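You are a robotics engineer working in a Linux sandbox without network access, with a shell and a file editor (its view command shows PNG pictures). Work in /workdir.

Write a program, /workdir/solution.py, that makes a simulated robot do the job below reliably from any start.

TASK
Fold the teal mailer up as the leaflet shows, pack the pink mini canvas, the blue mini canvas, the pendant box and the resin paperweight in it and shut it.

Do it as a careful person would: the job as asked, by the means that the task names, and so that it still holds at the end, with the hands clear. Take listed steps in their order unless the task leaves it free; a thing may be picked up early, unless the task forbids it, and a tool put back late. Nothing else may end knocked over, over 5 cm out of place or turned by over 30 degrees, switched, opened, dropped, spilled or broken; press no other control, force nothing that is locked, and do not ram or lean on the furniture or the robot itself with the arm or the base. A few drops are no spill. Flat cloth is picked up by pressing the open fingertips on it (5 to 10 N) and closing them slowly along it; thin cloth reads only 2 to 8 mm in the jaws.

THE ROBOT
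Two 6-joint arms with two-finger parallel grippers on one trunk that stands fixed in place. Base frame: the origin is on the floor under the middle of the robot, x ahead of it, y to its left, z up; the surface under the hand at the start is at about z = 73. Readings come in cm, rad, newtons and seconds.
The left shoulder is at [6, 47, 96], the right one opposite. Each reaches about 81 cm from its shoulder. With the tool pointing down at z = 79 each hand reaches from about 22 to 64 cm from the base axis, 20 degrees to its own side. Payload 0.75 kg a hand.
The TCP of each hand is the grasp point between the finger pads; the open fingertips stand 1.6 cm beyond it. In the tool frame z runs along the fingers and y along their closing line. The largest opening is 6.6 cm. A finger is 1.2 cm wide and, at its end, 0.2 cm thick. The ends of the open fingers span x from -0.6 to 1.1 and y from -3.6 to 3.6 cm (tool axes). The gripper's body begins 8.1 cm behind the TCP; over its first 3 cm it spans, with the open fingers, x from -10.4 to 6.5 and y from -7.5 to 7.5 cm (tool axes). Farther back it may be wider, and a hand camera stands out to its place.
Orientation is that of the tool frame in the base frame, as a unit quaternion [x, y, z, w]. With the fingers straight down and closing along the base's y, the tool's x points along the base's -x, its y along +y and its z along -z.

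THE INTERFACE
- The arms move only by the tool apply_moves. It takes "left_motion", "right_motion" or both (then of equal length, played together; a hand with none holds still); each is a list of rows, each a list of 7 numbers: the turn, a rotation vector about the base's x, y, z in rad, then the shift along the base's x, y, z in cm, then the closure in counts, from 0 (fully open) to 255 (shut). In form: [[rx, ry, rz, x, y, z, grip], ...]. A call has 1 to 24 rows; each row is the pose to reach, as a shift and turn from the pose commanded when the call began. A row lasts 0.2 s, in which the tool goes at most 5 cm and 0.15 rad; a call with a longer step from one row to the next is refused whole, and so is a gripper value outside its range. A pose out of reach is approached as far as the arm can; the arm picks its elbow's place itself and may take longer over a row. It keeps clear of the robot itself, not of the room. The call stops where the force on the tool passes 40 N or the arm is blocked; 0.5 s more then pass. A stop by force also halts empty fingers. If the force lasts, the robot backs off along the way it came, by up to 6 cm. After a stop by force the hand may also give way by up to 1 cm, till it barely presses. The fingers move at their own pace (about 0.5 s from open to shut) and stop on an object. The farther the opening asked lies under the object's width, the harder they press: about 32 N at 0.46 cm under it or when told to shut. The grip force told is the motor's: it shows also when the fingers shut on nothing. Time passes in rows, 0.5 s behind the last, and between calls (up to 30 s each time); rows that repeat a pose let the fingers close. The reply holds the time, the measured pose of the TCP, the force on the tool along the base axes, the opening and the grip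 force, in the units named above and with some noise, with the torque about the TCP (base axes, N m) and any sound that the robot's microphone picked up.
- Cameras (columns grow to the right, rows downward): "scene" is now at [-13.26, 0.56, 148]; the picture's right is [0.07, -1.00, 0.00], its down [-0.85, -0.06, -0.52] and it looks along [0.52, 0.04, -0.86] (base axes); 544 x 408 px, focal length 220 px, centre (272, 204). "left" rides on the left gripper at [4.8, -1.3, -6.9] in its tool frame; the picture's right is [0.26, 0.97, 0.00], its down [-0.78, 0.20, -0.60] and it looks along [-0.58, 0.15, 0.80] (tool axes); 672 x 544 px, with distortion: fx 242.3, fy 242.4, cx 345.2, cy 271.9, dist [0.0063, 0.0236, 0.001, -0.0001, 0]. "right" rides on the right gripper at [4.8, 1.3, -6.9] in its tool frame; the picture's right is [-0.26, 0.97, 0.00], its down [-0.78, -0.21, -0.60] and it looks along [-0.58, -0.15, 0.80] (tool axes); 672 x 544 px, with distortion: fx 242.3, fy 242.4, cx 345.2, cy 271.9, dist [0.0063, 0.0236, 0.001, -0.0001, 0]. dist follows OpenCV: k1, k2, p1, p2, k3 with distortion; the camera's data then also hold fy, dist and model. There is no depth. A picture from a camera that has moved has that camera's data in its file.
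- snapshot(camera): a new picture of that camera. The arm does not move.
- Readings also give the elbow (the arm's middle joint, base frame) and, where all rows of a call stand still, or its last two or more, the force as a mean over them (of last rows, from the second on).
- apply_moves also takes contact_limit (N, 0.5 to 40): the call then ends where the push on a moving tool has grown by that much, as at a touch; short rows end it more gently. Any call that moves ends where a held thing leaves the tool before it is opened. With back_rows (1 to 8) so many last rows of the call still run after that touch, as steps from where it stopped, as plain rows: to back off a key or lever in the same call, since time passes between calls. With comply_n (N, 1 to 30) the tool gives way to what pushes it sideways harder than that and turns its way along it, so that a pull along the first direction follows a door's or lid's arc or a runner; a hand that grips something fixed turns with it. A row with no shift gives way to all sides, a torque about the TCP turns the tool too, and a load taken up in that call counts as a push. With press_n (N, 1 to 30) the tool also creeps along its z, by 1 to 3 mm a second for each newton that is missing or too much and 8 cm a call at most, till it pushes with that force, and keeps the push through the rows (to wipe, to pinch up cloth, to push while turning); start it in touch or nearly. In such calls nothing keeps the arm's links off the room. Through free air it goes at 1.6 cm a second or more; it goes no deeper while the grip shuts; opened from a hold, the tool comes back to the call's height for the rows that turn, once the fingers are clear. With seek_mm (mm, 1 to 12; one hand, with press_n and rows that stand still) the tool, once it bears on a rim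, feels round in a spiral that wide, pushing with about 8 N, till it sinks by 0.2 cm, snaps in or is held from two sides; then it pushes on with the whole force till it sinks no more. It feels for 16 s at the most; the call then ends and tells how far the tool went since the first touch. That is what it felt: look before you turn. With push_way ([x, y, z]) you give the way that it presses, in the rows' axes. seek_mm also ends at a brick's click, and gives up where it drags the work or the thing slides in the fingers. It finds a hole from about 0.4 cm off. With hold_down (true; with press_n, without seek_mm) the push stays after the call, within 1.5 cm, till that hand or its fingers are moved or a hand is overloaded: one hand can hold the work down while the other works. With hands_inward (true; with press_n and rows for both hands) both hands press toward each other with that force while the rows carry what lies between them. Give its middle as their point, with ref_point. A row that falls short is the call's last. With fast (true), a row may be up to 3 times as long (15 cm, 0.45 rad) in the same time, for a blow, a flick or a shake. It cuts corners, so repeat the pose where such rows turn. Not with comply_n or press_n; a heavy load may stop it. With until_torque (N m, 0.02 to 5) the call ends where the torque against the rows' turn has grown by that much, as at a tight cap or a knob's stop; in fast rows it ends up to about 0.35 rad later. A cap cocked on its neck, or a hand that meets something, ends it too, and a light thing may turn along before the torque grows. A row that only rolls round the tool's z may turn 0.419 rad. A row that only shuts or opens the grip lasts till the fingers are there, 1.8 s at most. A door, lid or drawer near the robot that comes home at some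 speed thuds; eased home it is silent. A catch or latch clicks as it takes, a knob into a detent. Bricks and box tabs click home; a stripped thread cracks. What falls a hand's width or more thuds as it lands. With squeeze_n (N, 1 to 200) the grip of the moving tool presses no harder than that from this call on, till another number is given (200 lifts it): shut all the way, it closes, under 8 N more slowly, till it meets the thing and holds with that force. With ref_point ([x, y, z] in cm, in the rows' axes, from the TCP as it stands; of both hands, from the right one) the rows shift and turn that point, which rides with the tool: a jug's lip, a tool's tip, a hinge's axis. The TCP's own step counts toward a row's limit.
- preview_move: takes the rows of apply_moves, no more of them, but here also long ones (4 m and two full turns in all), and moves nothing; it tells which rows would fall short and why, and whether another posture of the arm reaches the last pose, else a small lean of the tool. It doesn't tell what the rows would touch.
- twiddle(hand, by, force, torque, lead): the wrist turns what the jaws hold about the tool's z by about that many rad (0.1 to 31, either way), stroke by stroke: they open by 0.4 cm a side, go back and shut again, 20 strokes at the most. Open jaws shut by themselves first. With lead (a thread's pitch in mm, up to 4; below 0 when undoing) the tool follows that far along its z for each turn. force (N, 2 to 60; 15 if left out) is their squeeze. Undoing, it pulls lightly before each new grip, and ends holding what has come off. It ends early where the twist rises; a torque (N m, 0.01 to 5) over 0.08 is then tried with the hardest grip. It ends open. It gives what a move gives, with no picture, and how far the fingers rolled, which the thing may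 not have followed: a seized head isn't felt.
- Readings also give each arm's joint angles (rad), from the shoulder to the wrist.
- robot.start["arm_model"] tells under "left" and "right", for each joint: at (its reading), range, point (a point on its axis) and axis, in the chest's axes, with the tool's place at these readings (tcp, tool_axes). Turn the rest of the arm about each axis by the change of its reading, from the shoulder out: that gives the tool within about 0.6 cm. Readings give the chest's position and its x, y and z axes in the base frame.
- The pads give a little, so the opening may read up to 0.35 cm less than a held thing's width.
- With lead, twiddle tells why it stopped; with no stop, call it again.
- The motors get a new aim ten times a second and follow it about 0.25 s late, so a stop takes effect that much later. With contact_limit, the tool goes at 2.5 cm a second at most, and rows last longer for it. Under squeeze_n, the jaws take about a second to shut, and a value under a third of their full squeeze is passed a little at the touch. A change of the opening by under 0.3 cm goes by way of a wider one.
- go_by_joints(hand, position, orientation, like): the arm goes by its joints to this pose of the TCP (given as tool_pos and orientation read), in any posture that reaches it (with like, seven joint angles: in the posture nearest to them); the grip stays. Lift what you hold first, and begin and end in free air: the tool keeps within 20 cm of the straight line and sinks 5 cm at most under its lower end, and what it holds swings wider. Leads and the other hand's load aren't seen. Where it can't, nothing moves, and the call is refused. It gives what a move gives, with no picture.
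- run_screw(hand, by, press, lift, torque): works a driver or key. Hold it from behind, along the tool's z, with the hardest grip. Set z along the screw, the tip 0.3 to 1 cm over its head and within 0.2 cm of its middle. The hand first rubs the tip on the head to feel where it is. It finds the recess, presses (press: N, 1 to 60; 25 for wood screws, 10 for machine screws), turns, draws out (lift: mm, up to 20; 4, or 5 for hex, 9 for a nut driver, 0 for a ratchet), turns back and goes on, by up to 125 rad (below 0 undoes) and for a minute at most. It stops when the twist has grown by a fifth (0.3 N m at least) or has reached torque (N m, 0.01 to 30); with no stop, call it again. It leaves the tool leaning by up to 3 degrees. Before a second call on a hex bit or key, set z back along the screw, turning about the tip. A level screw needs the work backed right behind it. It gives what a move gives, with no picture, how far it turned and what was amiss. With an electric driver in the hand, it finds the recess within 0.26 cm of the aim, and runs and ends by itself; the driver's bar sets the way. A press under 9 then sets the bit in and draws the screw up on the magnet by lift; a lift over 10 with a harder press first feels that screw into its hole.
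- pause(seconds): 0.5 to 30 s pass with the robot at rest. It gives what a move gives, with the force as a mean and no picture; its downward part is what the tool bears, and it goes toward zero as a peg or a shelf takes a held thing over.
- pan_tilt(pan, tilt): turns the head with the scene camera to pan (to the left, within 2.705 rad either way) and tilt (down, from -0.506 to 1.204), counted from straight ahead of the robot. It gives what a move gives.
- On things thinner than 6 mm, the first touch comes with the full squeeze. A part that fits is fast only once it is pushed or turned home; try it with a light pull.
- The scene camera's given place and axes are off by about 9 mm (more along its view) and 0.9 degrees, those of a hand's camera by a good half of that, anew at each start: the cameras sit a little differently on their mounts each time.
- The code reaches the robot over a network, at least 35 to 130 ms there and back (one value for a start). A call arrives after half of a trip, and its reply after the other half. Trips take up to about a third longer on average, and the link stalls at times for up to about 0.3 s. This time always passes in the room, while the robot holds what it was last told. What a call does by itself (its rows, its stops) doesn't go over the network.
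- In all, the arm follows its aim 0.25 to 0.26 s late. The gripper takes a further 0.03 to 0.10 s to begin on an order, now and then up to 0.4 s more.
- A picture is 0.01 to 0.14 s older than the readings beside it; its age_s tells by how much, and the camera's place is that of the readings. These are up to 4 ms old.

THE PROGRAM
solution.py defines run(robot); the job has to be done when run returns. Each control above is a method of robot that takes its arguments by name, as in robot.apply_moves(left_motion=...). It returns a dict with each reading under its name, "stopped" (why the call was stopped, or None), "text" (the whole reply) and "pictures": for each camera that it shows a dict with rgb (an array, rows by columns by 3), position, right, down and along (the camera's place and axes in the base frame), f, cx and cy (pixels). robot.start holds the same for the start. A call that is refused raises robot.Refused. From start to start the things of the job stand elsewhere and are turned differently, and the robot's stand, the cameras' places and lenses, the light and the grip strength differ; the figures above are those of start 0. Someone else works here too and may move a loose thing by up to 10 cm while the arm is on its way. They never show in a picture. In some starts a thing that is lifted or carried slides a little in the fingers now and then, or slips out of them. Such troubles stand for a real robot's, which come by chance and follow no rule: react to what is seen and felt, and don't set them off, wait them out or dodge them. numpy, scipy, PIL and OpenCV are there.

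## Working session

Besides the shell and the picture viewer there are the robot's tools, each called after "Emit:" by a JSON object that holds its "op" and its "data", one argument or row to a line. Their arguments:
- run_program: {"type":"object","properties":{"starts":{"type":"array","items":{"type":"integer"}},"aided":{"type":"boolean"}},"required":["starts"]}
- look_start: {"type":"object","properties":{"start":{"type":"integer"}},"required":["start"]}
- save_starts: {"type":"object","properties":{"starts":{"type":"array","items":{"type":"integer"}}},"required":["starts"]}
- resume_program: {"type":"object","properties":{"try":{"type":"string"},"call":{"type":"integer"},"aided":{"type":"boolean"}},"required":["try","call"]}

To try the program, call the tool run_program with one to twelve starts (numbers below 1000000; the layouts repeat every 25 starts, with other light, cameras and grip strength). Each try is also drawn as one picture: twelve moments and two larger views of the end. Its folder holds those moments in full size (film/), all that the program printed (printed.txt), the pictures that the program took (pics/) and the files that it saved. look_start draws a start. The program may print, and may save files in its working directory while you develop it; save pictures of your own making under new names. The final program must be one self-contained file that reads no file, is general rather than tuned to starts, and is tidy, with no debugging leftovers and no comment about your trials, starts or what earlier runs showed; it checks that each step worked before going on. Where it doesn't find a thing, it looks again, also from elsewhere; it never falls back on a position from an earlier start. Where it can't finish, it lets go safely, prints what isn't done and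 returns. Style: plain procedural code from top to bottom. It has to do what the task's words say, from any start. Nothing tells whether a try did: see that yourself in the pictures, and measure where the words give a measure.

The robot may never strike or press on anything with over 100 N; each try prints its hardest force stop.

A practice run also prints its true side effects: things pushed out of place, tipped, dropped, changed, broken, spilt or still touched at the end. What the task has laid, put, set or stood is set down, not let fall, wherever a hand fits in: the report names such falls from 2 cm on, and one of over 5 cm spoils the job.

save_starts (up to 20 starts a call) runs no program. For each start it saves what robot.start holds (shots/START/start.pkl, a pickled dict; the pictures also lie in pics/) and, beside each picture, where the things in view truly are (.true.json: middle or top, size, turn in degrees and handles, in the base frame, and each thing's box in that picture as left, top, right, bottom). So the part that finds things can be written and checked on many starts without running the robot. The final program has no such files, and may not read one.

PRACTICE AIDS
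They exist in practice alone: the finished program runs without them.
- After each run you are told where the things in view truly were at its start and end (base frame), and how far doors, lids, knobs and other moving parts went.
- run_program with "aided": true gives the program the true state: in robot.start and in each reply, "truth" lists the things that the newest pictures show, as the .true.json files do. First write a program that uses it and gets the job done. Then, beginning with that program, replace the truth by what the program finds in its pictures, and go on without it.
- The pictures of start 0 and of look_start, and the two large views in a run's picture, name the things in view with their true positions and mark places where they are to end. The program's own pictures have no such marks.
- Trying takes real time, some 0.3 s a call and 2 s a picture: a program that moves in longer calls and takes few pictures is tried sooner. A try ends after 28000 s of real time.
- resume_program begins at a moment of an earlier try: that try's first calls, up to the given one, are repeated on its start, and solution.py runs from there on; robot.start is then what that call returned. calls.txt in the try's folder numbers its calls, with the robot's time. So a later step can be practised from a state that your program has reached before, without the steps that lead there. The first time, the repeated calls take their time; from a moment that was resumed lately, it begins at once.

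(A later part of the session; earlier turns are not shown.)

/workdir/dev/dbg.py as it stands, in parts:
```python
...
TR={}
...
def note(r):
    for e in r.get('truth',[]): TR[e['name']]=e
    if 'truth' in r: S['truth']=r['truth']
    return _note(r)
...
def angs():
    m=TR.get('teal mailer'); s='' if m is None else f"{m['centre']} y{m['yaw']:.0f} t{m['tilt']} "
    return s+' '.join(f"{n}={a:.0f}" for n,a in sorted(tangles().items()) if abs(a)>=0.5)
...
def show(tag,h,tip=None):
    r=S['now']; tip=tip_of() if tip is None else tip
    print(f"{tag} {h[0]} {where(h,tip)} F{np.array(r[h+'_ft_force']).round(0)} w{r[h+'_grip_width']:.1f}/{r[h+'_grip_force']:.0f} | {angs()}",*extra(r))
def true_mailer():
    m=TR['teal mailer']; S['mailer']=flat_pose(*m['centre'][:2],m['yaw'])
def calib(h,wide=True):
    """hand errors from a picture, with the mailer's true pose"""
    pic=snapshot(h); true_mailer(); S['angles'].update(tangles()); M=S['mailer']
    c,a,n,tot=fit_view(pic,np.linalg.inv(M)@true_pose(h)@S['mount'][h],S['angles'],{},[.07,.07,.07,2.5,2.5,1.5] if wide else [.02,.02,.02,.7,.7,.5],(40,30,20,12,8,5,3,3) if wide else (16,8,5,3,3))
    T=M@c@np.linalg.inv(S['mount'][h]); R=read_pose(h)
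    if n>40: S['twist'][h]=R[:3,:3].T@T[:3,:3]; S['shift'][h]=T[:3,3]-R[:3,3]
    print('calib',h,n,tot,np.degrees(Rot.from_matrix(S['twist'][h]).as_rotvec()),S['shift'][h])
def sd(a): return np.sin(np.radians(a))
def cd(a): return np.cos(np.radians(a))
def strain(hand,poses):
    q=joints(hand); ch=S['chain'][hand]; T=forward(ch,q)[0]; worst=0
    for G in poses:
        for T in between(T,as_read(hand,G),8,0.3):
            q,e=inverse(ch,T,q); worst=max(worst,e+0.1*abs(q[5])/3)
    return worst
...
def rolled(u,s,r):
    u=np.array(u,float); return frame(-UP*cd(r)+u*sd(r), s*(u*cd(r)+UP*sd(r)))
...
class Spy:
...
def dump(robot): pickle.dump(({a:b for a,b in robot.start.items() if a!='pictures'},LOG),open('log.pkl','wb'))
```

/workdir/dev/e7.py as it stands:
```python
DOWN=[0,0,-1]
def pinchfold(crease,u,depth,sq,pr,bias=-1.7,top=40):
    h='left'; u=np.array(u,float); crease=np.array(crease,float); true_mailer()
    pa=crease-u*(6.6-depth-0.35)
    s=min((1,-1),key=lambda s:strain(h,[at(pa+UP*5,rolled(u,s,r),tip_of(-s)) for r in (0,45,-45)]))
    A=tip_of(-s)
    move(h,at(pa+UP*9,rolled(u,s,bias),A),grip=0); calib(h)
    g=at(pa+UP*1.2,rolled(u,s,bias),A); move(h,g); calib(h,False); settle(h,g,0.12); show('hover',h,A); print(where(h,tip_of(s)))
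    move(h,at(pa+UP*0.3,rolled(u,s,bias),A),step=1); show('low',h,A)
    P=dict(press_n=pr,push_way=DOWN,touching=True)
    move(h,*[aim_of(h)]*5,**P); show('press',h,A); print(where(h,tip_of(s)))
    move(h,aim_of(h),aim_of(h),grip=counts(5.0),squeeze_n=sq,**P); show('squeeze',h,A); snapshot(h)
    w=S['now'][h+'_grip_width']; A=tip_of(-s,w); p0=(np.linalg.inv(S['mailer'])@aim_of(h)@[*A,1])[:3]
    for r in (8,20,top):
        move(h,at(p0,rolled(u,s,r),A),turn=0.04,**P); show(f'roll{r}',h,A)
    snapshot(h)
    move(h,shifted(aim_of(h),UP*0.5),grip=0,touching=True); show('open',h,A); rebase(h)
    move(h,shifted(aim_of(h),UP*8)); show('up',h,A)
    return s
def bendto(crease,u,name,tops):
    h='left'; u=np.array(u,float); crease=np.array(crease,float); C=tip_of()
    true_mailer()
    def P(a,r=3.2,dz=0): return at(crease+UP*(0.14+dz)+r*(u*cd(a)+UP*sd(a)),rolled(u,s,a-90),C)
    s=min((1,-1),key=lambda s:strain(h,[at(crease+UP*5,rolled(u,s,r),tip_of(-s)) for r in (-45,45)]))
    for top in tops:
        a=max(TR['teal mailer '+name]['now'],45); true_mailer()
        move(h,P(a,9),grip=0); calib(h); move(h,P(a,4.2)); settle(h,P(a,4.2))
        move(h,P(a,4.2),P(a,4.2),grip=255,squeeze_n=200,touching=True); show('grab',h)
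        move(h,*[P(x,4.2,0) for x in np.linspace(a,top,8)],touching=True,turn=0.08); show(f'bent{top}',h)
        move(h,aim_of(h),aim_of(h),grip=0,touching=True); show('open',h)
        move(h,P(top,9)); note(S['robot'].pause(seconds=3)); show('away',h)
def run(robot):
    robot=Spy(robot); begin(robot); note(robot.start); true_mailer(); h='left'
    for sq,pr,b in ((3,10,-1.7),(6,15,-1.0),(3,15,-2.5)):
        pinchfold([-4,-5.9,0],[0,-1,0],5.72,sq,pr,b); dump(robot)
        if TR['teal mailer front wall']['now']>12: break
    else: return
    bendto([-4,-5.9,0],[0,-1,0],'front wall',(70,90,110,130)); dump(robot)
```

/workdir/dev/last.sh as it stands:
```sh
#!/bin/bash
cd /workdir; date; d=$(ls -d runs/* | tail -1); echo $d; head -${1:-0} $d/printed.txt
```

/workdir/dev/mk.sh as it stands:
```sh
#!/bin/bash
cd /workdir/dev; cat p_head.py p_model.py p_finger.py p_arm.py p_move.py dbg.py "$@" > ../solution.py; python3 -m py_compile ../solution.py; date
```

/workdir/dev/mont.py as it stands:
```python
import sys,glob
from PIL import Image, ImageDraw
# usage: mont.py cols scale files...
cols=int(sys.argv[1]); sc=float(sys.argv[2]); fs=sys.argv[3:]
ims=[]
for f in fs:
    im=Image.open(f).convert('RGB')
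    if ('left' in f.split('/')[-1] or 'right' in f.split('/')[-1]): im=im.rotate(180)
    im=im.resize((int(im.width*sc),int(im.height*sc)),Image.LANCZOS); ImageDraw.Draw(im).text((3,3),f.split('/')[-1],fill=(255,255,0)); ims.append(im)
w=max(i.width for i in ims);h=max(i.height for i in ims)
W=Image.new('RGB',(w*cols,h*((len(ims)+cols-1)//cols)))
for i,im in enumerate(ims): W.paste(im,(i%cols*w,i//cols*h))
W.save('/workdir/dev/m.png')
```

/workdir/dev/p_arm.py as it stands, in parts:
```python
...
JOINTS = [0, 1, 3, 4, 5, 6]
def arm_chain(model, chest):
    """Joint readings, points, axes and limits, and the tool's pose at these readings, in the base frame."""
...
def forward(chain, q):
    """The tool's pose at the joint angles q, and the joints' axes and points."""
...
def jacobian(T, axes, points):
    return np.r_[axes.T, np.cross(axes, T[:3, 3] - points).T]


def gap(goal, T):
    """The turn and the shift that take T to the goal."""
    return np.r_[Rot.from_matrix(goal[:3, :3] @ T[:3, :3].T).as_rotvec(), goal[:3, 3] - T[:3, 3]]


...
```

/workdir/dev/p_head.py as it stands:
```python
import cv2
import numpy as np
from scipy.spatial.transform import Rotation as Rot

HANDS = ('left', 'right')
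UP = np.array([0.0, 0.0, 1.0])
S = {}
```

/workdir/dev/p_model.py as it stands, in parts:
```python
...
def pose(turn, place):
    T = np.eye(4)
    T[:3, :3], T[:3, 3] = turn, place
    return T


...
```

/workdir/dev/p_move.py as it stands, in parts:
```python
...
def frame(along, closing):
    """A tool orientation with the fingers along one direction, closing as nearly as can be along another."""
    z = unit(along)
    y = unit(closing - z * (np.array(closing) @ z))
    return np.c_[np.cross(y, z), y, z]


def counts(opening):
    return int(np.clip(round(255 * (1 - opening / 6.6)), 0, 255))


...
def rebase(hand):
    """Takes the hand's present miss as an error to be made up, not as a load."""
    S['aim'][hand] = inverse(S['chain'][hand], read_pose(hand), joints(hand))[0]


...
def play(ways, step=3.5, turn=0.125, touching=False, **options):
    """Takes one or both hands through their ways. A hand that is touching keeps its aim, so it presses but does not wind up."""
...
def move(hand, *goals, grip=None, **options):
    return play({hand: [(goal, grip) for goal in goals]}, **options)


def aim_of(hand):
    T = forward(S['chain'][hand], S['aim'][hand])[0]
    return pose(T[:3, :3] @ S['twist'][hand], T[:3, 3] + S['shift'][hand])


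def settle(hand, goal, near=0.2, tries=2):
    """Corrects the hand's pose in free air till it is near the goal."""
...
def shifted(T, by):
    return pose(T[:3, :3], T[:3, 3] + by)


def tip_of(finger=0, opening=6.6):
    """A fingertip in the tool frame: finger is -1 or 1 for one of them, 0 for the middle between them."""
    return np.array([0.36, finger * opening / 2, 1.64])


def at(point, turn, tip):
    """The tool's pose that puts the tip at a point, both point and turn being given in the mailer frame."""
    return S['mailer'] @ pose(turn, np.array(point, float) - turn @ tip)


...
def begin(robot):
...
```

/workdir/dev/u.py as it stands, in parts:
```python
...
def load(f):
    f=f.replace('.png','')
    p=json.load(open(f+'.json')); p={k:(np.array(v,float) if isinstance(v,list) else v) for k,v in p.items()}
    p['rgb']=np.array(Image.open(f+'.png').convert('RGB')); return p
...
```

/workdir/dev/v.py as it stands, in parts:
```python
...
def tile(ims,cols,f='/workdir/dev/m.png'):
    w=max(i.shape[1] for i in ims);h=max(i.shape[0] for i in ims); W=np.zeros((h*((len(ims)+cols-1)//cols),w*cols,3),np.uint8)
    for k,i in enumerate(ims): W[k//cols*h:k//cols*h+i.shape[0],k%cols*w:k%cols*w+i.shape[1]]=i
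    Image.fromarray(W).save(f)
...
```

Emit:
{"op": "run_program", "data": {
  "starts": [3],
  "aided": true
}}

```text
start 3: the program ran to its end; ended at 65 s after 48 calls; force stops 0; side effects: none; picture: runs/010_start3/film.png
truly, at the start (base frame, cm): teal mailer middle [48.0, 30.6, 73.1], turned -29.0 degrees; pink mini canvas middle [45.8, -11.8, 74.9], turned -33.0 degrees; teal mailer inside top [48.2, 30.9, 73.3], turned -29.0 degrees; blue mini canvas middle [52.6, -16.4, 74.9], turned -40.0 degrees; pendant box middle [52.4, -3.1, 75.0], turned -43.0 degrees; resin paperweight middle [59.2, -7.7, 75.0], turned -37.0 degrees; order board middle [52.6, -9.5, 73.5], turned -37.0 degrees; teal mailer left front ear middle [33.2, 28.8, 73.1], turned to -0.0 degrees (shut 90.0, open 0.0); teal mailer front wall middle [43.7, 22.9, 73.1], turned to 0.0 degrees (shut 90.0, open 0.0); teal mailer left outer wall middle [36.8, 36.7, 73.1], turned to -0.0 degrees (shut 90.0, open 0.0); teal mailer left wall top middle [34.0, 38.3, 73.1], turned to -0.0 degrees (shut 90.0, open 0.0); teal mailer left inner wall middle [31.2, 39.8, 73.1], turned to 0.0 degrees (shut 90.0, open 0.0); teal mailer right front ear middle [54.4, 17.1, 73.1], turned to -0.0 degrees (shut 90.0, open 0.0); teal mailer left back ear middle [41.5, 44.0, 73.1], turned to 0.0 degrees (shut 90.0, open 0.0); teal mailer back wall middle [52.2, 38.3, 73.1], turned to -0.0 degrees (shut 90.0, open 0.0); teal mailer right outer wall middle [59.1, 24.4, 73.1], turned to -0.0 degrees (shut 90.0, open 0.0)
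truly, at the end (base frame, cm): teal mailer middle [45.4, 29.4, 73.2], turned -29.0 degrees; pink mini canvas middle [45.8, -11.8, 74.9], turned -33.0 degrees; teal mailer inside top [45.6, 29.7, 73.3], turned -29.0 degrees; blue mini canvas middle [52.6, -16.4, 74.9], turned -40.0 degrees; pendant box middle [52.4, -3.1, 75.0], turned -43.0 degrees; resin paperweight middle [59.2, -7.7, 75.0], turned -37.0 degrees; teal mailer front wall middle [41.1, 21.7, 73.2], turned to 1.2 degrees (shut 90.0, open 0.0); teal mailer left front ear middle [30.6, 27.8, 73.2], turned to 0.0 degrees (shut 90.0, open 0.0); teal mailer left outer wall middle [34.3, 35.6, 73.2], turned to 0.2 degrees (shut 90.0, open 0.0); teal mailer left wall top middle [31.5, 37.2, 73.2], turned to -0.0 degrees (shut 90.0, open 0.0); teal mailer back wall middle [49.8, 37.0, 73.2], turned to -0.0 degrees (shut 90.0, open 0.0); teal mailer right front ear middle [51.7, 15.8, 73.2], turned to -0.0 degrees (shut 90.0, open 0.0); teal mailer left inner wall middle [28.8, 38.8, 73.2], turned to -0.0 degrees (shut 90.0, open 0.0); teal mailer left back ear middle [39.2, 42.9, 73.2], turned to 0.2 degrees (shut 90.0, open 0.0); teal mailer right outer wall middle [56.5, 23.1, 73.2], turned to 0.0 degrees (shut 90.0, open 0.0); teal mailer right wall top middle [59.4, 21.5, 73.2], turned to 0.0 degrees (shut 90.0, open 0.0)
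truly, parts that move: teal mailer left front ear turns from 90 (shut) to 0 (open) degrees: -0 at the start, -0 to -0 on the way, 0 at the end; teal mailer front wall turns from 90 (shut) to 0 (open) degrees: 0 at the start, 0 to 1.2 on the way, 1.2 at the end; teal mailer left outer wall turns from 90 (shut) to 0 (open) degrees: -0 at the start, -0 to 0.7 on the way, 0.2 at the end; teal mailer left wall top turns from 90 (shut) to 0 (open) degrees: -0 at the start, -0 to -0 on the way, -0 at the end; teal mailer left inner wall turns from 90 (shut) to 0 (open) degrees: 0 at the start, 0 to 0 on the way, -0 at the end; teal mailer right front ear turns from 90 (shut) to 0 (open) degrees: -0 at the start, -0 to -0 on the way, -0 at the end; teal mailer left back ear turns from 90 (shut) to 0 (open) degrees: 0 at the start, 0 to 0.2 on the way, 0.2 at the end; teal mailer back wall turns from 90 (shut) to 0 (open) degrees: -0 at the start, -0 to -0 on the way, -0 at the end
 | [48.0, 30.6, 73.1] y-29 t0 
press l [-3.71 -5.39  0.3 ] F[-5.  1. 17.] w6.6/0 | [48.0, 30.5, 73.1] y-29 t0 
[ -3.64 -11.99   0.11]
squeeze l [-3.7  -5.21  0.31] F[-5.  5. 11.] w6.1/2 | [48.0, 30.5, 73.2] y-29 t0 
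roll8 l [-3.35 -5.07  0.41] F[-9. 11. 18.] w5.1/1 | [47.9, 30.3, 73.1] y-29 t0 
roll20 l [-2.97 -5.14  0.51] F[-4.  5. 15.] w5.0/0 | [47.8, 30.1, 73.2] y-29 t0 
roll40 l [-2.95 -5.33  0.52] F[-7.  4. 14.] w4.9/0 | [47.3, 29.9, 73.2] y-29 t0 
open l [-3.22 -5.92  1.1 ] F[16. -5. -1.] w6.5/0 | [47.1, 30.0, 73.2] y-29 t0 
up l [-3.63 -5.82  7.94] F[-4. -0. -8.] w6.6/0 | [47.0, 30.1, 73.2] y-29 t0 
calib left 197 265 [-3.94  0.66  3.73] [ 0.27  0.18 -0.2 ]
calib left 183 220 [-3.39  0.88  4.62] [ 0.16  0.11 -0.06]
hover l [-3.97 -5.48  1.25] F[10. -7. -8.] w6.6/0 | [47.0, 30.1, 73.2] y-29 t0 
[ -3.97 -12.08   1.17]
low l [-4.07 -5.22  0.33] F[ 4. -3.  7.] w6.6/0 | [47.0, 30.1, 73.2] y-29 t0 
press l [-4.04 -5.21  0.29] F[ 1. -2. 20.] w6.6/0 | [47.0, 30.1, 73.1] y-29 t0 
[ -3.97 -11.81   0.15]
squeeze l [-4.03 -5.08  0.31] F[ 1.  1. 17.] w6.3/4 | [47.0, 30.1, 73.1] y-29 t0 
roll8 l [-3.24 -4.96  0.4 ] F[-12.  12.  24.] w5.1/2 | [47.2, 29.5, 73.2] y-28 t0 front=1
roll20 l [-2.93 -4.78  0.48] F[-6.  6. 19.] w5.1/0 | [47.2, 29.5, 73.2] y-28 t0 front=1
roll40 l [-2.8  -4.86  0.44] F[-5.  5. 20.] w4.9/0 | [46.7, 29.4, 73.1] y-28 t0 front=1 outerL=1
open l [-2.99 -5.39  0.96] F[17. -4.  4.] w6.5/0 | [46.6, 29.5, 73.1] y-29 t0 front=1
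up l [-4.02 -5.38  7.41] F[-3.  2. -7.] w6.6/0 | [46.2, 29.7, 73.2] y-29 t0 front=1
calib left 201 269 [-3.77  0.48  3.55] [ 0.27  0.16 -0.22]
calib left 181 224 [-3.48  0.65  4.33] [ 0.18  0.05 -0.01]
hover l [-3.99 -5.48  1.29] F[-1.  1. -8.] w6.6/0 | [46.2, 29.7, 73.2] y-29 t0 front=1
[ -3.94 -12.08   0.99]
low l [-3.83 -5.37  0.38] F[ 3. -3.  8.] w6.6/0 | [46.2, 29.7, 73.2] y-29 t0 front=1
press l [-3.81 -5.36  0.34] F[-5.  2. 23.] w6.6/0 | [46.2, 29.7, 73.1] y-29 t0 front=1
[ -3.78 -11.95   0.08]
squeeze l [-3.82 -5.17  0.33] F[ 0.  1. 15.] w6.2/3 | [46.2, 29.7, 73.2] y-29 t0 front=1
roll8 l [-3.   -5.11  0.45] F[-17.  14.  28.] w5.0/1 | [46.4, 29.1, 73.2] y-29 t0 front=1
roll20 l [-2.63 -4.96  0.53] F[-4.  7. 19.] w5.0/0 | [46.4, 29.1, 73.2] y-29 t0 front=1
roll40 l [-2.55 -5.09  0.48] F[-4.  4. 20.] w4.8/0 | [45.9, 28.9, 73.2] y-29 t0 front=1 outerL=1
open l [-2.79 -5.6   1.07] F[16. -5.  4.] w6.4/0 | [45.7, 29.1, 73.2] y-29 t0 front=1
up l [-3.85 -5.52  7.34] F[-4.  1. -8.] w6.6/0 | [45.4, 29.4, 73.2] y-29 t0 front=1
```

```bash
cd /workdir; dev/last.sh 28 | cut -c1-260
```

```text
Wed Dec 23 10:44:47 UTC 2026
runs/010_start3
calib left 189 272 [-4.17  0.6   3.74] [ 0.29  0.22 -0.08]
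calib left 179 213 [-3.48  1.02  4.81] [ 0.1   0.16 -0.06]
hover l [-4.06 -5.34  1.14] F[-10.   7.   5.] w6.6/0 | [48.0, 30.6, 73.1] y-29 t0 
[ -4.08 -11.93   0.93]
low l [-3.72 -5.39  0.49] F[ 3. -2.  4.] w6.6/0 | [48.0, 30.6, 73.1] y-29 t0 
press l [-3.71 -5.39  0.3 ] F[-5.  1. 17.] w6.6/0 | [48.0, 30.5, 73.1] y-29 t0 
[ -3.64 -11.99   0.11]
squeeze l [-3.7  -5.21  0.31] F[-5.  5. 11.] w6.1/2 | [48.0, 30.5, 73.2] y-29 t0 
roll8 l [-3.35 -5.07  0.41] F[-9. 11. 18.] w5.1/1 | [47.9, 30.3, 73.1] y-29 t0 
roll20 l [-2.97 -5.14  0.51] F[-4.  5. 15.] w5.0/0 | [47.8, 30.1, 73.2] y-29 t0 
roll40 l [-2.95 -5.33  0.52] F[-7.  4. 14.] w4.9/0 | [47.3, 29.9, 73.2] y-29 t0 
open l [-3.22 -5.92  1.1 ] F[16. -5. -1.] w6.5/0 | [47.1, 30.0, 73.2] y-29 t0 
up l [-3.63 -5.82  7.94] F[-4. -0. -8.] w6.6/0 | [47.0, 30.1, 73.2] y-29 t0 
calib left 197 265 [-3.94  0.66  3.73] [ 0.27  0.18 -0.2 ]
calib left 183 220 [-3.39  0.88  4.62] [ 0.16  0.11 -0.06]
hover l [-3.97 -5.48  1.25] F[10. -7. -8.] w6.6/0 | [47.0, 30.1, 73.2] y-29 t0 
[ -3.97 -12.08   1.17]
low l [-4.07 -5.22  0.33] F[ 4. -3.  7.] w6.6/0 | [47.0, 30.1, 73.2] y-29 t0 
press l [-4.04 -5.21  0.29] F[ 1. -2. 20.] w6.6/0 | [47.0, 30.1, 73.1] y-29 t0 
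[ -3.97 -11.81   0.15]
squeeze l [-4.03 -5.08  0.31] F[ 1.  1. 17.] w6.3/4 | [47.0, 30.1, 73.1] y-29 t0 
roll8 l [-3.24 -4.96  0.4 ] F[-12.  12.  24.] w5.1/2 | [47.2, 29.5, 73.2] y-28 t0 front=1
roll20 l [-2.93 -4.78  0.48] F[-6.  6. 19.] w5.1/0 | [47.2, 29.5, 73.2] y-28 t0 front=1
roll40 l [-2.8  -4.86  0.44] F[-5.  5. 20.] w4.9/0 | [46.7, 29.4, 73.1] y-28 t0 front=1 outerL=1
open l [-2.99 -5.39  0.96] F[17. -4.  4.] w6.5/0 | [46.6, 29.5, 73.1] y-29 t0 front=1
up l [-4.02 -5.38  7.41] F[-3.  2. -7.] w6.6/0 | [46.2, 29.7, 73.2] y-29 t0 front=1
calib left 201 269 [-3.77  0.48  3.55] [ 0.27  0.16 -0.22]
calib left 181 224 [-3.48  0.65  4.33] [ 0.18  0.05 -0.01]
```

```bash
cd /workdir/dev; cat > k1.py <<'E'
from v import *
import sys
st,LOG=pickle.load(open(sys.argv[1],'rb')); h=sys.argv[2]
ch=arm_chain(st['arm_model'][h],np.array(st['chest position']))
def rp(o): return pose(Rot.from_quat(o[h+'_orientation']).as_matrix(),o[h+'_tool_pos'])
C=rp(st); D=[];Tq=[]
for k,o in LOG:
    if k.get('press_n') or o['stopped']: C=None
    if C is None: break
    r=np.array(k[h+'_motion'][-1]); C=pose(Rot.from_rotvec(r[:3]).as_matrix()@C[:3,:3],C[:3,3]+r[3:6])
    q=np.array(o[h+'_joint angles'])[JOINTS]; T,ax,pt=forward(ch,q); J=jacobian(T,ax,pt)
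    dq=np.linalg.solve(J,gap(C,rp(o))); tau=J[:3].T@np.array(o[h+'_torque'])+J[3:].T@np.array(o[h+'_ft_force'])/100
    print(np.degrees(dq),-tau)
E
python3 k1.py ../runs/010_start3/log.pkl left; python3 - <<'E'
import pickle
st,LOG=pickle.load(open('/workdir/runs/010_start3/log.pkl','rb'))
for k,o in LOG:
    if k.get('press_n'): print(o['text'][-420:]); print('--'); break
E
ls ../runs/010_start3/pics | head -20; python3 mont.py 2 0.8 ../runs/010_start3/pics/*_left.png >/dev/null
```

```text
[ 0.17  0.84  0.04 -0.78 -0.57  0.46] [-0.18  2.02  1.88 -0.14  0.21 -0.06]
[ 0.19  1.2  -0.54 -0.93  0.03  0.88] [-0.4   2.61  2.52 -0.15  0.57  0.01]
[ 0.59  1.26 -1.68 -1.42  0.77  1.61] [ 0.27 -0.94 -4.86  0.06 -2.46 -0.06]
[ 0.56  1.05 -1.45 -1.19  0.29  1.56] [ 0.21 -0.37 -4.32  0.05 -2.53 -0.03]
[ 0.27  1.32 -0.67 -0.91  0.17  1.32] [0.11 2.1  2.05 0.18 0.43 0.13]
 force: [-1.24, -1.05, -0.58]
right_torque: [0.04, -0.13, 0.02]
right_grip_width: 6.6
right_grip_force: 0.2
right_joint angles: [0.817, 0.546, 0.0, 1.107, 0.002, 1.503, 0.813]
right_elbow: [20.22, -31.9, 118.49]
left joints allow a turn about the tool's z of: [3.142, -2.967]
chest position: [-0.03, -0.0, 96.0]
chest axes: [[1.0, 0.0, 0.0004], [0.0, 1.0, 0.0001], [-0.0004, -0.0001, 1.0]]
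head pan, tilt: [0.094, 0.836]
--
000_left.json
000_left.png
000_right.json
000_right.png
000_scene.json
000_scene.png
002_left.json
002_left.png
004_left.json
004_left.png
012_left.json
012_left.png
017_left.json
017_left.png
021_left.json
021_left.png
024_left.json
024_left.png
031_left.json
031_left.png
```

```bash
cd /workdir/dev; ls ../runs/010_start3/pics | grep left.png | tr '\n' ' '; python3 - <<'E'
from v import *
ims=[]
for n in ('012','017'):
    p=load(f'/workdir/runs/010_start3/pics/{n}_left'); im=p['rgb'][::-1,::-1]
    ims.append(cv2.resize(np.ascontiguousarray(im[130:400,120:560]),None,fx=1.5,fy=1.5,interpolation=cv2.INTER_CUBIC))
tile(ims,2)
E
```

```text
000_left.png 002_left.png 004_left.png 012_left.png 017_left.png 021_left.png 024_left.png 031_left.png 036_left.png 040_left.png 043_left.png 050_left.png 055_left.png 
```

View /workdir/dev/m.png

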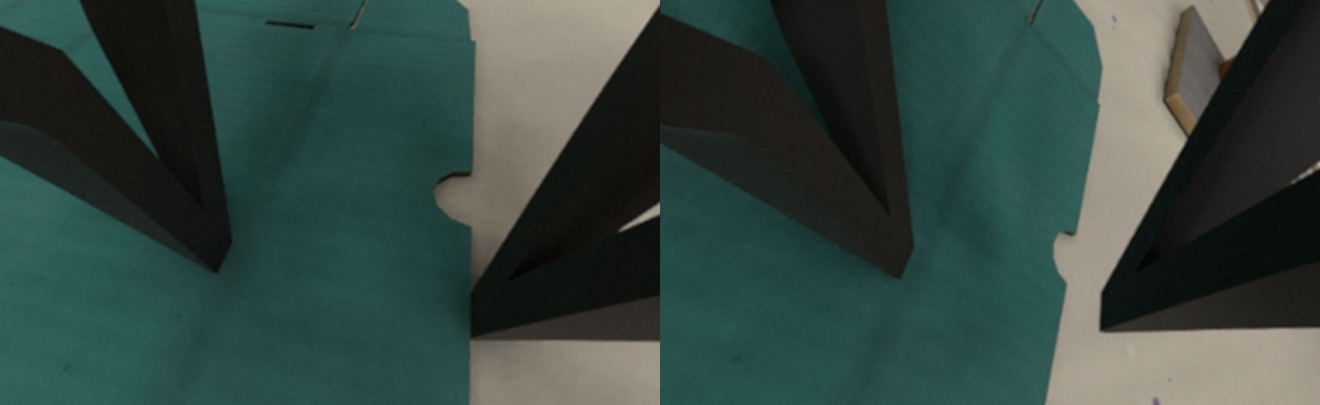

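```bash
cd /workdir/dev; python3 - <<'E'
s=open('e7.py').read()
a=s.index('def pinchfold'); b=s.index('def bendto'); c=s.index('def run')
new='''def pinchfold(crease,u,depth,sq,pr,bias=-1.7,turn=0.1,lead=1,top=30):
    h='left'; u=np.array(u,float); crease=np.array(crease,float); true_mailer(); print('== sq',sq,'pr',pr,'bias',bias,'turn',turn,'lead',lead)
    pa=crease-u*(6.6-depth-0.3)
    s=min((1,-1),key=lambda s:strain(h,[at(pa+UP*5,rolled(u,s,r),tip_of(-s)) for r in (0,45,-45)]))
    A=tip_of(-s)
    move(h,at(pa+UP*4,rolled(u,s,bias),A),grip=0); calib(h)
    g=at(pa+UP*1.2,rolled(u,s,bias),A); move(h,g); settle(h,g,0.12)
    move(h,at(pa+UP*0.3,rolled(u,s,bias),A),step=1)
    P=dict(press_n=pr,push_way=DOWN,touching=True)
    move(h,*[aim_of(h)]*5,**P); show('press',h,A)
    move(h,aim_of(h),aim_of(h),grip=counts(5.0),squeeze_n=sq,**P); show('squeeze',h,A)
    w=S['now'][h+'_grip_width']; A=tip_of(-s,w); p0=(np.linalg.inv(S['mailer'])@aim_of(h)@[*A,1])[:3]
    band=S['band'][h]; l0=S['lead'][h]
    if not lead: S['band'][h]=band*1e-3; S['lead'][h]=l0*0
    for r in (10,top):
        move(h,at(p0,rolled(u,s,r),A),turn=turn,**P); show(f'roll{r}',h,A)
    S['band'][h]=band; S['lead'][h]=l0
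    move(h,shifted(aim_of(h),UP*1),grip=0,touching=True,squeeze_n=200); rebase(h)
    move(h,shifted(aim_of(h),UP*6)); show('up',h,A)
    return s
'''
run='''def run(robot):
    robot=Spy(robot); begin(robot); note(robot.start); true_mailer(); h='left'
    move(h,at([-4,-9,10],frame(-UP,[0,1,0]),tip_of())); calib(h); ok=0
    for a in ((12,20,-2.5,0.12,0),(20,28,-2.5,0.12,0),(7,15,-2.5,0.14,0),(12,20,-2.5,0.12,1),(20,28,-3.5,0.05,1)):
        pinchfold([-4,-5.9,0],[0,-1,0],5.72,*a); dump(robot)
        if TR['teal mailer front wall']['now']>12: break
    else: return
    bendto([-4,-5.9,0],[0,-1,0],'front wall',(70,90,110,130)); dump(robot)
'''
open('e8.py','w').write(s[:a]+new+s[b:c]+run)
d=open('dbg.py').read()
d=d.replace("    print('calib',h,n,tot,","    if n<0.5*tot: print('calib',h,n,tot,")
open('dbg.py','w').write(d)
E
./mk.sh e8.py
```

```text
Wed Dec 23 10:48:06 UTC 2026
```

Emit:
{"op": "run_program", "data": {
  "starts": [3],
  "aided": true
}}

```text
start 3: the program ran to its end; ended at 125 s after 82 calls; force stops 4, the hardest at 54 N; side effects: none; picture: runs/011_start3/film.png
truly, at the start (base frame, cm): teal mailer middle [48.0, 30.6, 73.1], turned -29.0 degrees; pink mini canvas middle [45.8, -11.8, 74.9], turned -33.0 degrees; teal mailer inside top [48.2, 30.9, 73.3], turned -29.0 degrees; blue mini canvas middle [52.6, -16.4, 74.9], turned -40.0 degrees; pendant box middle [52.4, -3.1, 75.0], turned -43.0 degrees; resin paperweight middle [59.2, -7.7, 75.0], turned -37.0 degrees; order board middle [52.6, -9.5, 73.5], turned -37.0 degrees; teal mailer left front ear middle [33.2, 28.8, 73.1], turned to -0.0 degrees (shut 90.0, open 0.0); teal mailer front wall middle [43.7, 22.9, 73.1], turned to 0.0 degrees (shut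 90.0, open 0.0); teal mailer left outer wall middle [36.8, 36.7, 73.1], turned to -0.0 degrees (shut 90.0, open 0.0); teal mailer left wall top middle [34.0, 38.3, 73.1], turned to -0.0 degrees (shut 90.0, open 0.0); teal mailer left inner wall middle [31.2, 39.8, 73.1], turned to 0.0 degrees (shut 90.0, open 0.0); teal mailer right front ear middle [54.4, 17.1, 73.1], turned to -0.0 degrees (shut 90.0, open 0.0); teal mailer left back ear middle [41.5, 44.0, 73.1], turned to 0.0 degrees (shut 90.0, open 0.0); teal mailer back wall middle [52.2, 38.3, 73.1], turned to -0.0 degrees (shut 90.0, open 0.0); teal mailer right outer wall middle [59.1, 24.4, 73.1], turned to -0.0 degrees (shut 90.0, open 0.0)
truly, at the end (base frame, cm): teal mailer middle [53.2, 37.7, 73.2], turned -35.0 degrees; pink mini canvas middle [45.8, -11.8, 74.9], turned -33.0 degrees; teal mailer inside top [53.4, 38.1, 73.3], turned -35.0 degrees; blue mini canvas middle [52.6, -16.4, 74.9], turned -40.0 degrees; pendant box middle [52.4, -3.1, 75.0], turned -43.0 degrees; resin paperweight middle [59.2, -7.7, 75.0], turned -37.0 degrees; teal mailer front wall middle [48.2, 30.6, 74.0], turned to 17.6 degrees (shut 90.0, open 0.0); teal mailer left outer wall middle [42.7, 45.0, 73.2], turned to 0.0 degrees (shut 90.0, open 0.0); teal mailer left front ear middle [38.4, 37.7, 74.0], turned to 0.1 degrees (shut 90.0, open 0.0); teal mailer left wall top middle [40.1, 46.9, 73.2], turned to -0.0 degrees (shut 90.0, open 0.0); teal mailer back wall middle [58.2, 45.0, 73.2], turned to -0.0 degrees (shut 90.0, open 0.0); teal mailer left back ear middle [48.2, 51.8, 73.2], turned to 0.0 degrees (shut 90.0, open 0.0); teal mailer left inner wall middle [37.5, 48.7, 73.2], turned to 0.0 degrees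 (shut 90.0, open 0.0); teal mailer right front ear middle [58.2, 23.8, 74.0], turned to 0.1 degrees (shut 90.0, open 0.0); teal mailer right outer wall middle [63.6, 30.4, 73.2], turned to 0.0 degrees (shut 90.0, open 0.0); teal mailer lid middle [63.2, 52.0, 73.2], turned to 0.0 degrees (shut 90.0, open 0.0)
truly, parts that move: teal mailer left front ear turns from 90 (shut) to 0 (open) degrees: -0 at the start, -0 to 0.2 on the way, 0.1 at the end; teal mailer front wall turns from 90 (shut) to 0 (open) degrees: 0 at the start, 0 to 43.9 on the way, 17.6 at the end; teal mailer left outer wall turns from 90 (shut) to 0 (open) degrees: -0 at the start, -0 to 1.1 on the way, 0 at the end; teal mailer left wall top turns from 90 (shut) to 0 (open) degrees: -0 at the start, -0 to -0 on the way, -0 at the end; teal mailer left inner wall turns from 90 (shut) to 0 (open) degrees: 0 at the start, 0 to 0 on the way, 0 at the end; teal mailer right front ear turns from 90 (shut) to 0 (open) degrees: -0 at the start, -0 to 0.1 on the way, 0.1 at the end; teal mailer left back ear turns from 90 (shut) to 0 (open) degrees: 0 at the start, 0 to 0 on the way, 0 at the end; teal mailer back wall turns from 90 (shut) to 0 (open) degrees: -0 at the start, -0.6 to -0 on the way, -0 at the end
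nt=8 outerL=1 outerR=1
== sq 7 pr 15 bias -2.5 turn 0.14 lead 0
press l [-4.14 -5.38  0.21] F[-1. -1. 22.] w6.6/1 | [49.0, 30.4, 73.2] y-29 t0 front=8 outerL=1 outerR=1
squeeze l [-4.13 -5.12  0.24] F[ 1.  1. 16.] w6.1/6 | [49.0, 30.3, 73.2] y-29 t0 front=8 outerL=1 outerR=1
roll10 l [-3.71 -5.21  0.43] F[ 4.  2. 23.] w6.0/6 | [49.0, 30.3, 73.1] y-29 t0 front=21 outerL=1 outerR=1
roll30 l [-3.45 -4.93  0.47] F[-6.  5. 18.] w5.0/0 | [48.7, 30.1, 73.2] y-29 t0 front=10
up l [-4.17 -5.56  6.16] F[-4.  2. -7.] w6.6/0 | [48.4, 30.4, 73.2] y-30 t0 front=10
== sq 12 pr 20 bias -2.5 turn 0.12 lead 1
press l [-3.87 -5.22  0.21] F[-10.   6.  31.] w6.6/0 | [48.5, 30.3, 73.1] y-30 t0 front=10
squeeze l [-3.81 -5.11  0.24] F[-9.  6. 20.] w6.0/10 | [48.5, 30.2, 73.2] y-30 t0 front=11 outerL=0
roll10 l [-3.31 -5.25  0.45] F[-16.  12.  30.] w6.0/10 | [48.5, 30.2, 73.1] y-30 t0 front=24 outerL=0
roll30 l [-2.8  -5.23  0.61] F[-12.   7.  25.] w5.4/6 | [48.6, 30.2, 73.1] y-30 t0 front=44 outerL=0
up l [-3.4  -5.59  6.08] F[-3.  1. -7.] w6.6/0 | [48.3, 30.4, 73.2] y-30 t0 front=17
grab l [-4.27 -8.7   3.07] F[0. 1. 4.] w0.0/16 | [49.2, 31.7, 73.2] y-31 t0 front=17
bent70 l [-4.03 -7.46  4.13] F[12. -8. -7.] w0.0/16 | [49.2, 31.7, 73.2] y-31 t0 front=17
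open l [-4.07 -7.44  4.13] F[ 6. -5. -7.] w6.6/0 | [49.2, 31.7, 73.2] y-31 t0 front=17
away l [-3.97 -9.11  8.67] F[ 1.  0. -8.] w6.6/0 | [49.2, 31.7, 73.2] y-31 t0 front=17
grab l [-3.99 -8.82  3.06] F[  8. -12.  -8.] w0.0/17 | [50.8, 34.3, 73.2] y-33 t0 front=17
bent90 l [-4.18 -5.93  4.36] F[-13.   6.   2.] w0.0/17 | [50.8, 34.3, 73.2] y-33 t0 front=17
open l [-4.16 -5.97  4.32] F[-9.  4.  3.] w6.6/0 | [50.8, 34.3, 73.2] y-33 t0 front=17
away l [-4.03 -5.85  9.35] F[ 0. -1. -8.] w6.6/0 | [50.8, 34.3, 73.2] y-33 t0 front=17
grab l [-4.11 -8.81  3.11] F[ 2. -2.  3.] w0.0/17 | [51.6, 35.6, 73.2] y-34 t0 front=18
bent110 l [-4.13 -4.83  4.  ] F[-15.   2.   3.] w0.0/15 | [51.6, 35.6, 73.2] y-34 t0 front=18
open l [-4.1  -4.84  4.01] F[-10.   2.   3.] w6.6/0 | [51.6, 35.6, 73.2] y-34 t0 front=18
away l [-3.88 -2.91  8.72] F[-0.  0. -7.] w6.6/0 | [51.6, 35.6, 73.2] y-34 t0 front=18
grab l [-4.1  -8.77  2.88] F[ 9. -9. -7.] w0.0/16 | [53.0, 37.6, 73.2] y-35 t0 front=18
bent130 l [-4.11 -3.58  3.29] F[-18.  -1.   5.] w0.0/15 | [53.0, 37.6, 73.2] y-35 t0 front=18
open l [-3.96 -3.94  3.68] F[-9. -1. 12.] w6.3/0 | [53.1, 37.6, 73.1] y-35 t0 front=18
away l [-3.97 -0.28  6.9 ] F[-0. -1. -7.] w6.6/0 | [53.2, 37.7, 73.2] y-35 t0 front=18
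```

```bash
cd /workdir; dev/last.sh 13 | cut -c1-200
```

```text
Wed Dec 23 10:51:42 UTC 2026
runs/011_start3
== sq 12 pr 20 bias -2.5 turn 0.12 lead 0
press l [-3.93 -5.35  0.29] F[-5.  4. 31.] w6.6/0 | [48.0, 30.5, 73.1] y-29 t0 
squeeze l [-3.89 -5.24  0.33] F[-7.  6. 21.] w6.1/10 | [48.0, 30.4, 73.2] y-29 t0 
roll10 l [-3.49 -5.36  0.53] F[-9.  7. 24.] w6.0/11 | [48.0, 30.4, 73.1] y-29 t0 front=14
roll30 l [-3.01 -5.24  0.53] F[-9.  5. 27.] w5.1/0 | [47.9, 30.3, 73.2] y-29 t0 front=7
up l [-3.03 -5.58  6.33] F[-3.  0. -8.] w6.6/0 | [47.9, 30.3, 73.2] y-29 t0 front=8
== sq 20 pr 28 bias -2.5 turn 0.12 lead 0
press l [-3.73 -5.4   0.25] F[-0. -1.  2.] w6.6/0 | [48.1, 30.2, 73.2] y-29 t0 front=8 stopped in row 5 (left hand): the force on the tool passed its limit at 40 N (the readings
squeeze l [-3.15 -5.42  0.28] F[-14.   8.  35.] w5.4/8 | [48.6, 30.0, 73.2] y-29 t0 front=9 outerR=1
roll10 l [-3.09 -5.99  0.46] F[-0.  0.  2.] w6.6/0 | [48.9, 30.5, 73.2] y-28 t0 front=10 outerR=1 stopped in row 2 (left hand): the force on the tool passed its limit at 50 N (the readings
roll30 l [-2.1  -5.51  0.57] F[-13.   9.  36.] w4.8/0 | [48.8, 30.4, 73.7] y-28 t5 back=-1 front=5 outerL=1 outerR=1
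up l [-2.03 -5.98  6.54] F[-3. -1. -8.] w6.5/0 | [48.9, 30.4, 73.2] y-29 t0 front=8 outerL=1 outerR=1
== sq 7 pr 15 bias -2.5 turn 0.14 lead 0
```

```bash
cd /workdir/dev
python3 - <<'E'
s=open('e8.py').read()
b=s.index('def bendto')
s=s[:b].replace("for r in (10,top):","for r in (10,20,30,top):").replace("top=30","top=42")
s+='''def bendto(crease,u,name,tops):
    h='left'; u=np.array(u,float); crease=np.array(crease,float); C=tip_of()
    true_mailer()
    def P(a,r=3.2,dz=0): return at(crease+UP*(0.14+dz)+r*(u*cd(a)+UP*sd(a)),rolled(u,s,a-90),C)
    s=min((1,-1),key=lambda s:strain(h,[at(crease+UP*5,rolled(u,s,r),tip_of(-s)) for r in (-45,45)]))
    for top in tops:
        a=TR['teal mailer '+name]['now']; true_mailer()
        if a<38:
            R=rolled(u,s,-58); B=tip_of(s)
            move(h,at(crease+u*8+UP*3,R,B),grip=0); calib(h); move(h,at(crease+u*6.5+UP*0.5,R,B)); settle(h,at(crease+u*6.5+UP*0.5,R,B))
            move(h,at(crease+u*2.6+UP*0.5,R,B),step=1.5); show('under',h,B)
            play({h:[(at(crease+u*(2.6-0.3*f)+UP*(0.5+2.0*f),rolled(u,s,-58+13*f),tip_of(s,6.6*(1-f))),int(255*f)) for f in np.linspace(0.1,1,8)]},touching=True,squeeze_n=200); a=45
        else:
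            move(h,P(a,9),grip=0); calib(h); move(h,P(a,3.2)); settle(h,P(a,3.2))
        move(h,P(a,3.2),P(a,3.2),grip=255,squeeze_n=200,touching=True); show('grab',h)
        move(h,*[P(x,3.2,0) for x in np.linspace(a,top,8)],touching=True,turn=0.08); show(f'bent{top}',h)
        move(h,*[P(x,3.2,0) for x in np.linspace(top,top-15,3)],touching=True,turn=0.08); show(f'back15',h)
        move(h,aim_of(h),aim_of(h),grip=0,touching=True); show('open',h)
        move(h,P(top-25,3.5),P(top-25,9)); show('away',h); note(S['robot'].pause(seconds=10)); print(angs())
def run(robot):
    robot=Spy(robot); begin(robot); note(robot.start); true_mailer(); h='left'
    move(h,at([-4,-9,10],frame(-UP,[0,1,0]),tip_of())); calib(h); ok=0
    for a in ((12,20,-2.5,0.12,1),(14,20,-2.5,0.12,1),(14,20,-2.5,0.12,1)):
        pinchfold([-4,-5.9,0],[0,-1,0],5.72,*a); dump(robot)
        if TR['teal mailer front wall']['now']>14: break
    else: return
    bendto([-4,-5.9,0],[0,-1,0],'front wall',(90,110,135)); dump(robot)
'''
open('e9.py','w').write(s)
E
./mk.sh e9.py
```

```text
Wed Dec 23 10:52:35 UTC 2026
```

Emit:
{"op": "run_program", "data": {
  "starts": [3],
  "aided": true
}}

```text
start 3: the program ran to its end; ended at 114 s after 62 calls; force stops 1, the hardest at 40 N; side effects: none; picture: runs/012_start3/film.png
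truly, at the start (base frame, cm): teal mailer middle [48.0, 30.6, 73.1], turned -29.0 degrees; pink mini canvas middle [45.8, -11.8, 74.9], turned -33.0 degrees; teal mailer inside top [48.2, 30.9, 73.3], turned -29.0 degrees; blue mini canvas middle [52.6, -16.4, 74.9], turned -40.0 degrees; pendant box middle [52.4, -3.1, 75.0], turned -43.0 degrees; resin paperweight middle [59.2, -7.7, 75.0], turned -37.0 degrees; order board middle [52.6, -9.5, 73.5], turned -37.0 degrees; teal mailer left front ear middle [33.2, 28.8, 73.1], turned to -0.0 degrees (shut 90.0, open 0.0); teal mailer front wall middle [43.7, 22.9, 73.1], turned to 0.0 degrees (shut 90.0, open 0.0); teal mailer left outer wall middle [36.8, 36.7, 73.1], turned to -0.0 degrees (shut 90.0, open 0.0); teal mailer left wall top middle [34.0, 38.3, 73.1], turned to -0.0 degrees (shut 90.0, open 0.0); teal mailer left inner wall middle [31.2, 39.8, 73.1], turned to 0.0 degrees (shut 90.0, open 0.0); teal mailer right front ear middle [54.4, 17.1, 73.1], turned to -0.0 degrees (shut 90.0, open 0.0); teal mailer left back ear middle [41.5, 44.0, 73.1], turned to 0.0 degrees (shut 90.0, open 0.0); teal mailer back wall middle [52.2, 38.3, 73.1], turned to -0.0 degrees (shut 90.0, open 0.0); teal mailer right outer wall middle [59.1, 24.4, 73.1], turned to -0.0 degrees (shut 90.0, open 0.0)
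truly, at the end (base frame, cm): teal mailer middle [46.0, 36.4, 73.2], turned -34.0 degrees; pink mini canvas middle [45.8, -11.8, 74.9], turned -33.0 degrees; teal mailer inside top [46.2, 36.7, 73.3], turned -34.0 degrees; blue mini canvas middle [52.6, -16.4, 74.9], turned -40.0 degrees; pendant box middle [52.4, -3.1, 75.0], turned -43.0 degrees; resin paperweight middle [59.2, -7.7, 75.0], turned -37.0 degrees; teal mailer front wall middle [42.1, 30.7, 75.8], turned to 69.9 degrees (shut 90.0, open 0.0); teal mailer left front ear middle [32.1, 37.5, 75.7], turned to -1.3 degrees (shut 90.0, open 0.0); teal mailer left outer wall middle [35.4, 43.6, 73.2], turned to 0.0 degrees (shut 90.0, open 0.0); teal mailer back wall middle [50.9, 43.7, 73.2], turned to -0.0 degrees (shut 90.0, open 0.0); teal mailer left wall top middle [32.8, 45.4, 73.2], turned to 0.0 degrees (shut 90.0, open 0.0); teal mailer left back ear middle [40.8, 50.4, 73.2], turned to 0.3 degrees (shut 90.0, open 0.0); teal mailer right front ear middle [52.1, 23.9, 75.7], turned to -1.3 degrees (shut 90.0, open 0.0); teal mailer left inner wall middle [30.1, 47.2, 73.2], turned to -0.0 degrees (shut 90.0, open 0.0); teal mailer right outer wall middle [56.5, 29.2, 73.2], turned to 0.0 degrees (shut 90.0, open 0.0); teal mailer right back ear middle [60.9, 36.8, 73.2], turned to 1.1 degrees (shut 90.0, open 0.0)
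truly, parts that move: teal mailer left front ear turns from 90 (shut) to 0 (open) degrees: -0 at the start, -1.4 to -0 on the way, -1.3 at the end; teal mailer front wall turns from 90 (shut) to 0 (open) degrees: 0 at the start, 0 to 135.8 on the way, 69.9 at the end; teal mailer left outer wall turns from 90 (shut) to 0 (open) degrees: -0 at the start, -0 to 0.3 on the way, 0 at the end; teal mailer left wall top turns from 90 (shut) to 0 (open) degrees: -0 at the start, -0 to -0 on the way, 0 at the end; teal mailer left inner wall turns from 90 (shut) to 0 (open) degrees: 0 at the start, 0 to 0 on the way, -0 at the end; teal mailer right front ear turns from 90 (shut) to 0 (open) degrees: -0 at the start, -1.3 to -0 on the way, -1.3 at the end; teal mailer left back ear turns from 90 (shut) to 0 (open) degrees: 0 at the start, 0 to 0.3 on the way, 0.3 at the end; teal mailer back wall turns from 90 (shut) to 0 (open) degrees: -0 at the start, -0.2 to 1.2 on the way, -0 at the end
3. -2. -8.] w6.6/0 | [47.1, 30.5, 73.2] y-30 t0 front=13
== sq 14 pr 20 bias -2.5 turn 0.12 lead 1
press l [-4.03 -5.25  0.21] F[-7.  4. 29.] w6.6/0 | [47.1, 30.5, 73.2] y-30 t0 front=13
squeeze l [-4.   -5.2   0.26] F[-1. -0.  4.] w6.1/2 | [47.1, 30.3, 73.2] y-30 t0 front=13 stopped in row 1 (left hand): the force on the tool passed its limit at 40 N (the readings
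roll10 l [-3.82 -5.44  0.46] F[-10.   5.   9.] w5.3/6 | [47.0, 30.4, 73.1] y-30 t0 front=26
roll20 l [-3.47 -5.28  0.51] F[-16.  10.  27.] w5.3/6 | [47.1, 30.4, 73.2] y-30 t0 front=36
roll30 l [-3.17 -5.14  0.55] F[-13.   7.  25.] w5.3/13 | [47.1, 30.4, 73.1] y-30 t0 front=46
roll42 l [-2.92 -5.07  0.54] F[-10.   6.  24.] w5.3/12 | [47.0, 30.3, 73.1] y-29 t0 front=59
up l [-4.23 -5.62  5.33] F[13. -2. -8.] w6.6/0 | [46.6, 30.6, 73.2] y-30 t0 front=26
under l [-3.78 -8.7   0.58] F[  8. -12. -10.] w6.6/0 | [46.6, 30.6, 73.2] y-30 t0 front=26
grab l [-4.08 -8.05  2.5 ] F[-3.  1.  4.] w0.2/22 | [46.6, 30.9, 73.3] y-31 t1 back=1 front=42
bent90 l [-3.7  -6.04  3.92] F[-6.  3.  1.] w0.3/22 | [46.1, 31.5, 73.1] y-33 t0 front=84
back15 l [-4.1  -6.71  3.51] F[-8.  6. 11.] w0.2/22 | [46.2, 31.5, 73.1] y-32 t0 front=72
open l [-4.07 -6.73  3.31] F[-3.  3.  5.] w6.6/0 | [46.4, 32.0, 73.2] y-33 t0 front=41
away l [-4.14 -9.69  8.02] F[-1.  3. -8.] w6.6/0 | [46.4, 32.0, 73.2] y-33 t0 front=41
[46.4, 32.0, 73.2] y-33 t0 front=41
grab l [-4.03 -7.12  1.47] F[ 2. -6.  3.] w0.2/22 | [46.6, 32.2, 73.2] y-33 t0 front=42
bent110 l [-3.53 -4.    2.91] F[-9.  1.  9.] w0.2/22 | [46.0, 33.6, 73.1] y-34 t0 front=109 outerR=1
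back15 l [-3.87 -4.57  2.84] F[14. -4. -4.] w0.2/22 | [46.0, 33.9, 73.2] y-33 t0 front=94 outerR=0
open l [-4.03 -4.72  2.76] F[ 0. -1. -5.] w6.6/0 | [46.4, 34.6, 73.2] y-34 t0 front=55
away l [-4.09 -5.7   8.38] F[-3.  2. -9.] w6.6/0 | [46.4, 34.6, 73.2] y-34 t0 front=55
[46.4, 34.6, 73.2] y-34 t0 front=55
grab l [-4.11 -7.65  2.76] F[-9.  8.  5.] w0.2/22 | [46.7, 34.9, 73.3] y-34 t1 front=55
bent135 l [-3.55 -3.68  2.97] F[-9. -1. 11.] w0.2/22 | [45.3, 35.4, 73.1] y-34 t0 bearR=1 fearL=-1 fearR=-1 front=136
back15 l [-3.69 -4.39  3.38] F[12.  1. -1.] w0.2/22 | [45.3, 35.4, 73.1] y-33 t0 bearR=1 fearL=-1 fearR=-1 front=122
open l [-3.74 -4.33  3.24] F[ 5. -1. -4.] w6.6/0 | [46.0, 36.4, 73.1] y-34 t0 fearL=-1 fearR=-1 front=75
away l [-4.06 -2.93  8.49] F[-2. -0. -8.] w6.6/0 | [46.0, 36.4, 73.2] y-34 t0 bearR=1 fearL=-1 fearR=-1 front=70
[46.0, 36.4, 73.2] y-34 t0 bearR=1 fearL=-1 fearR=-1 front=70
```

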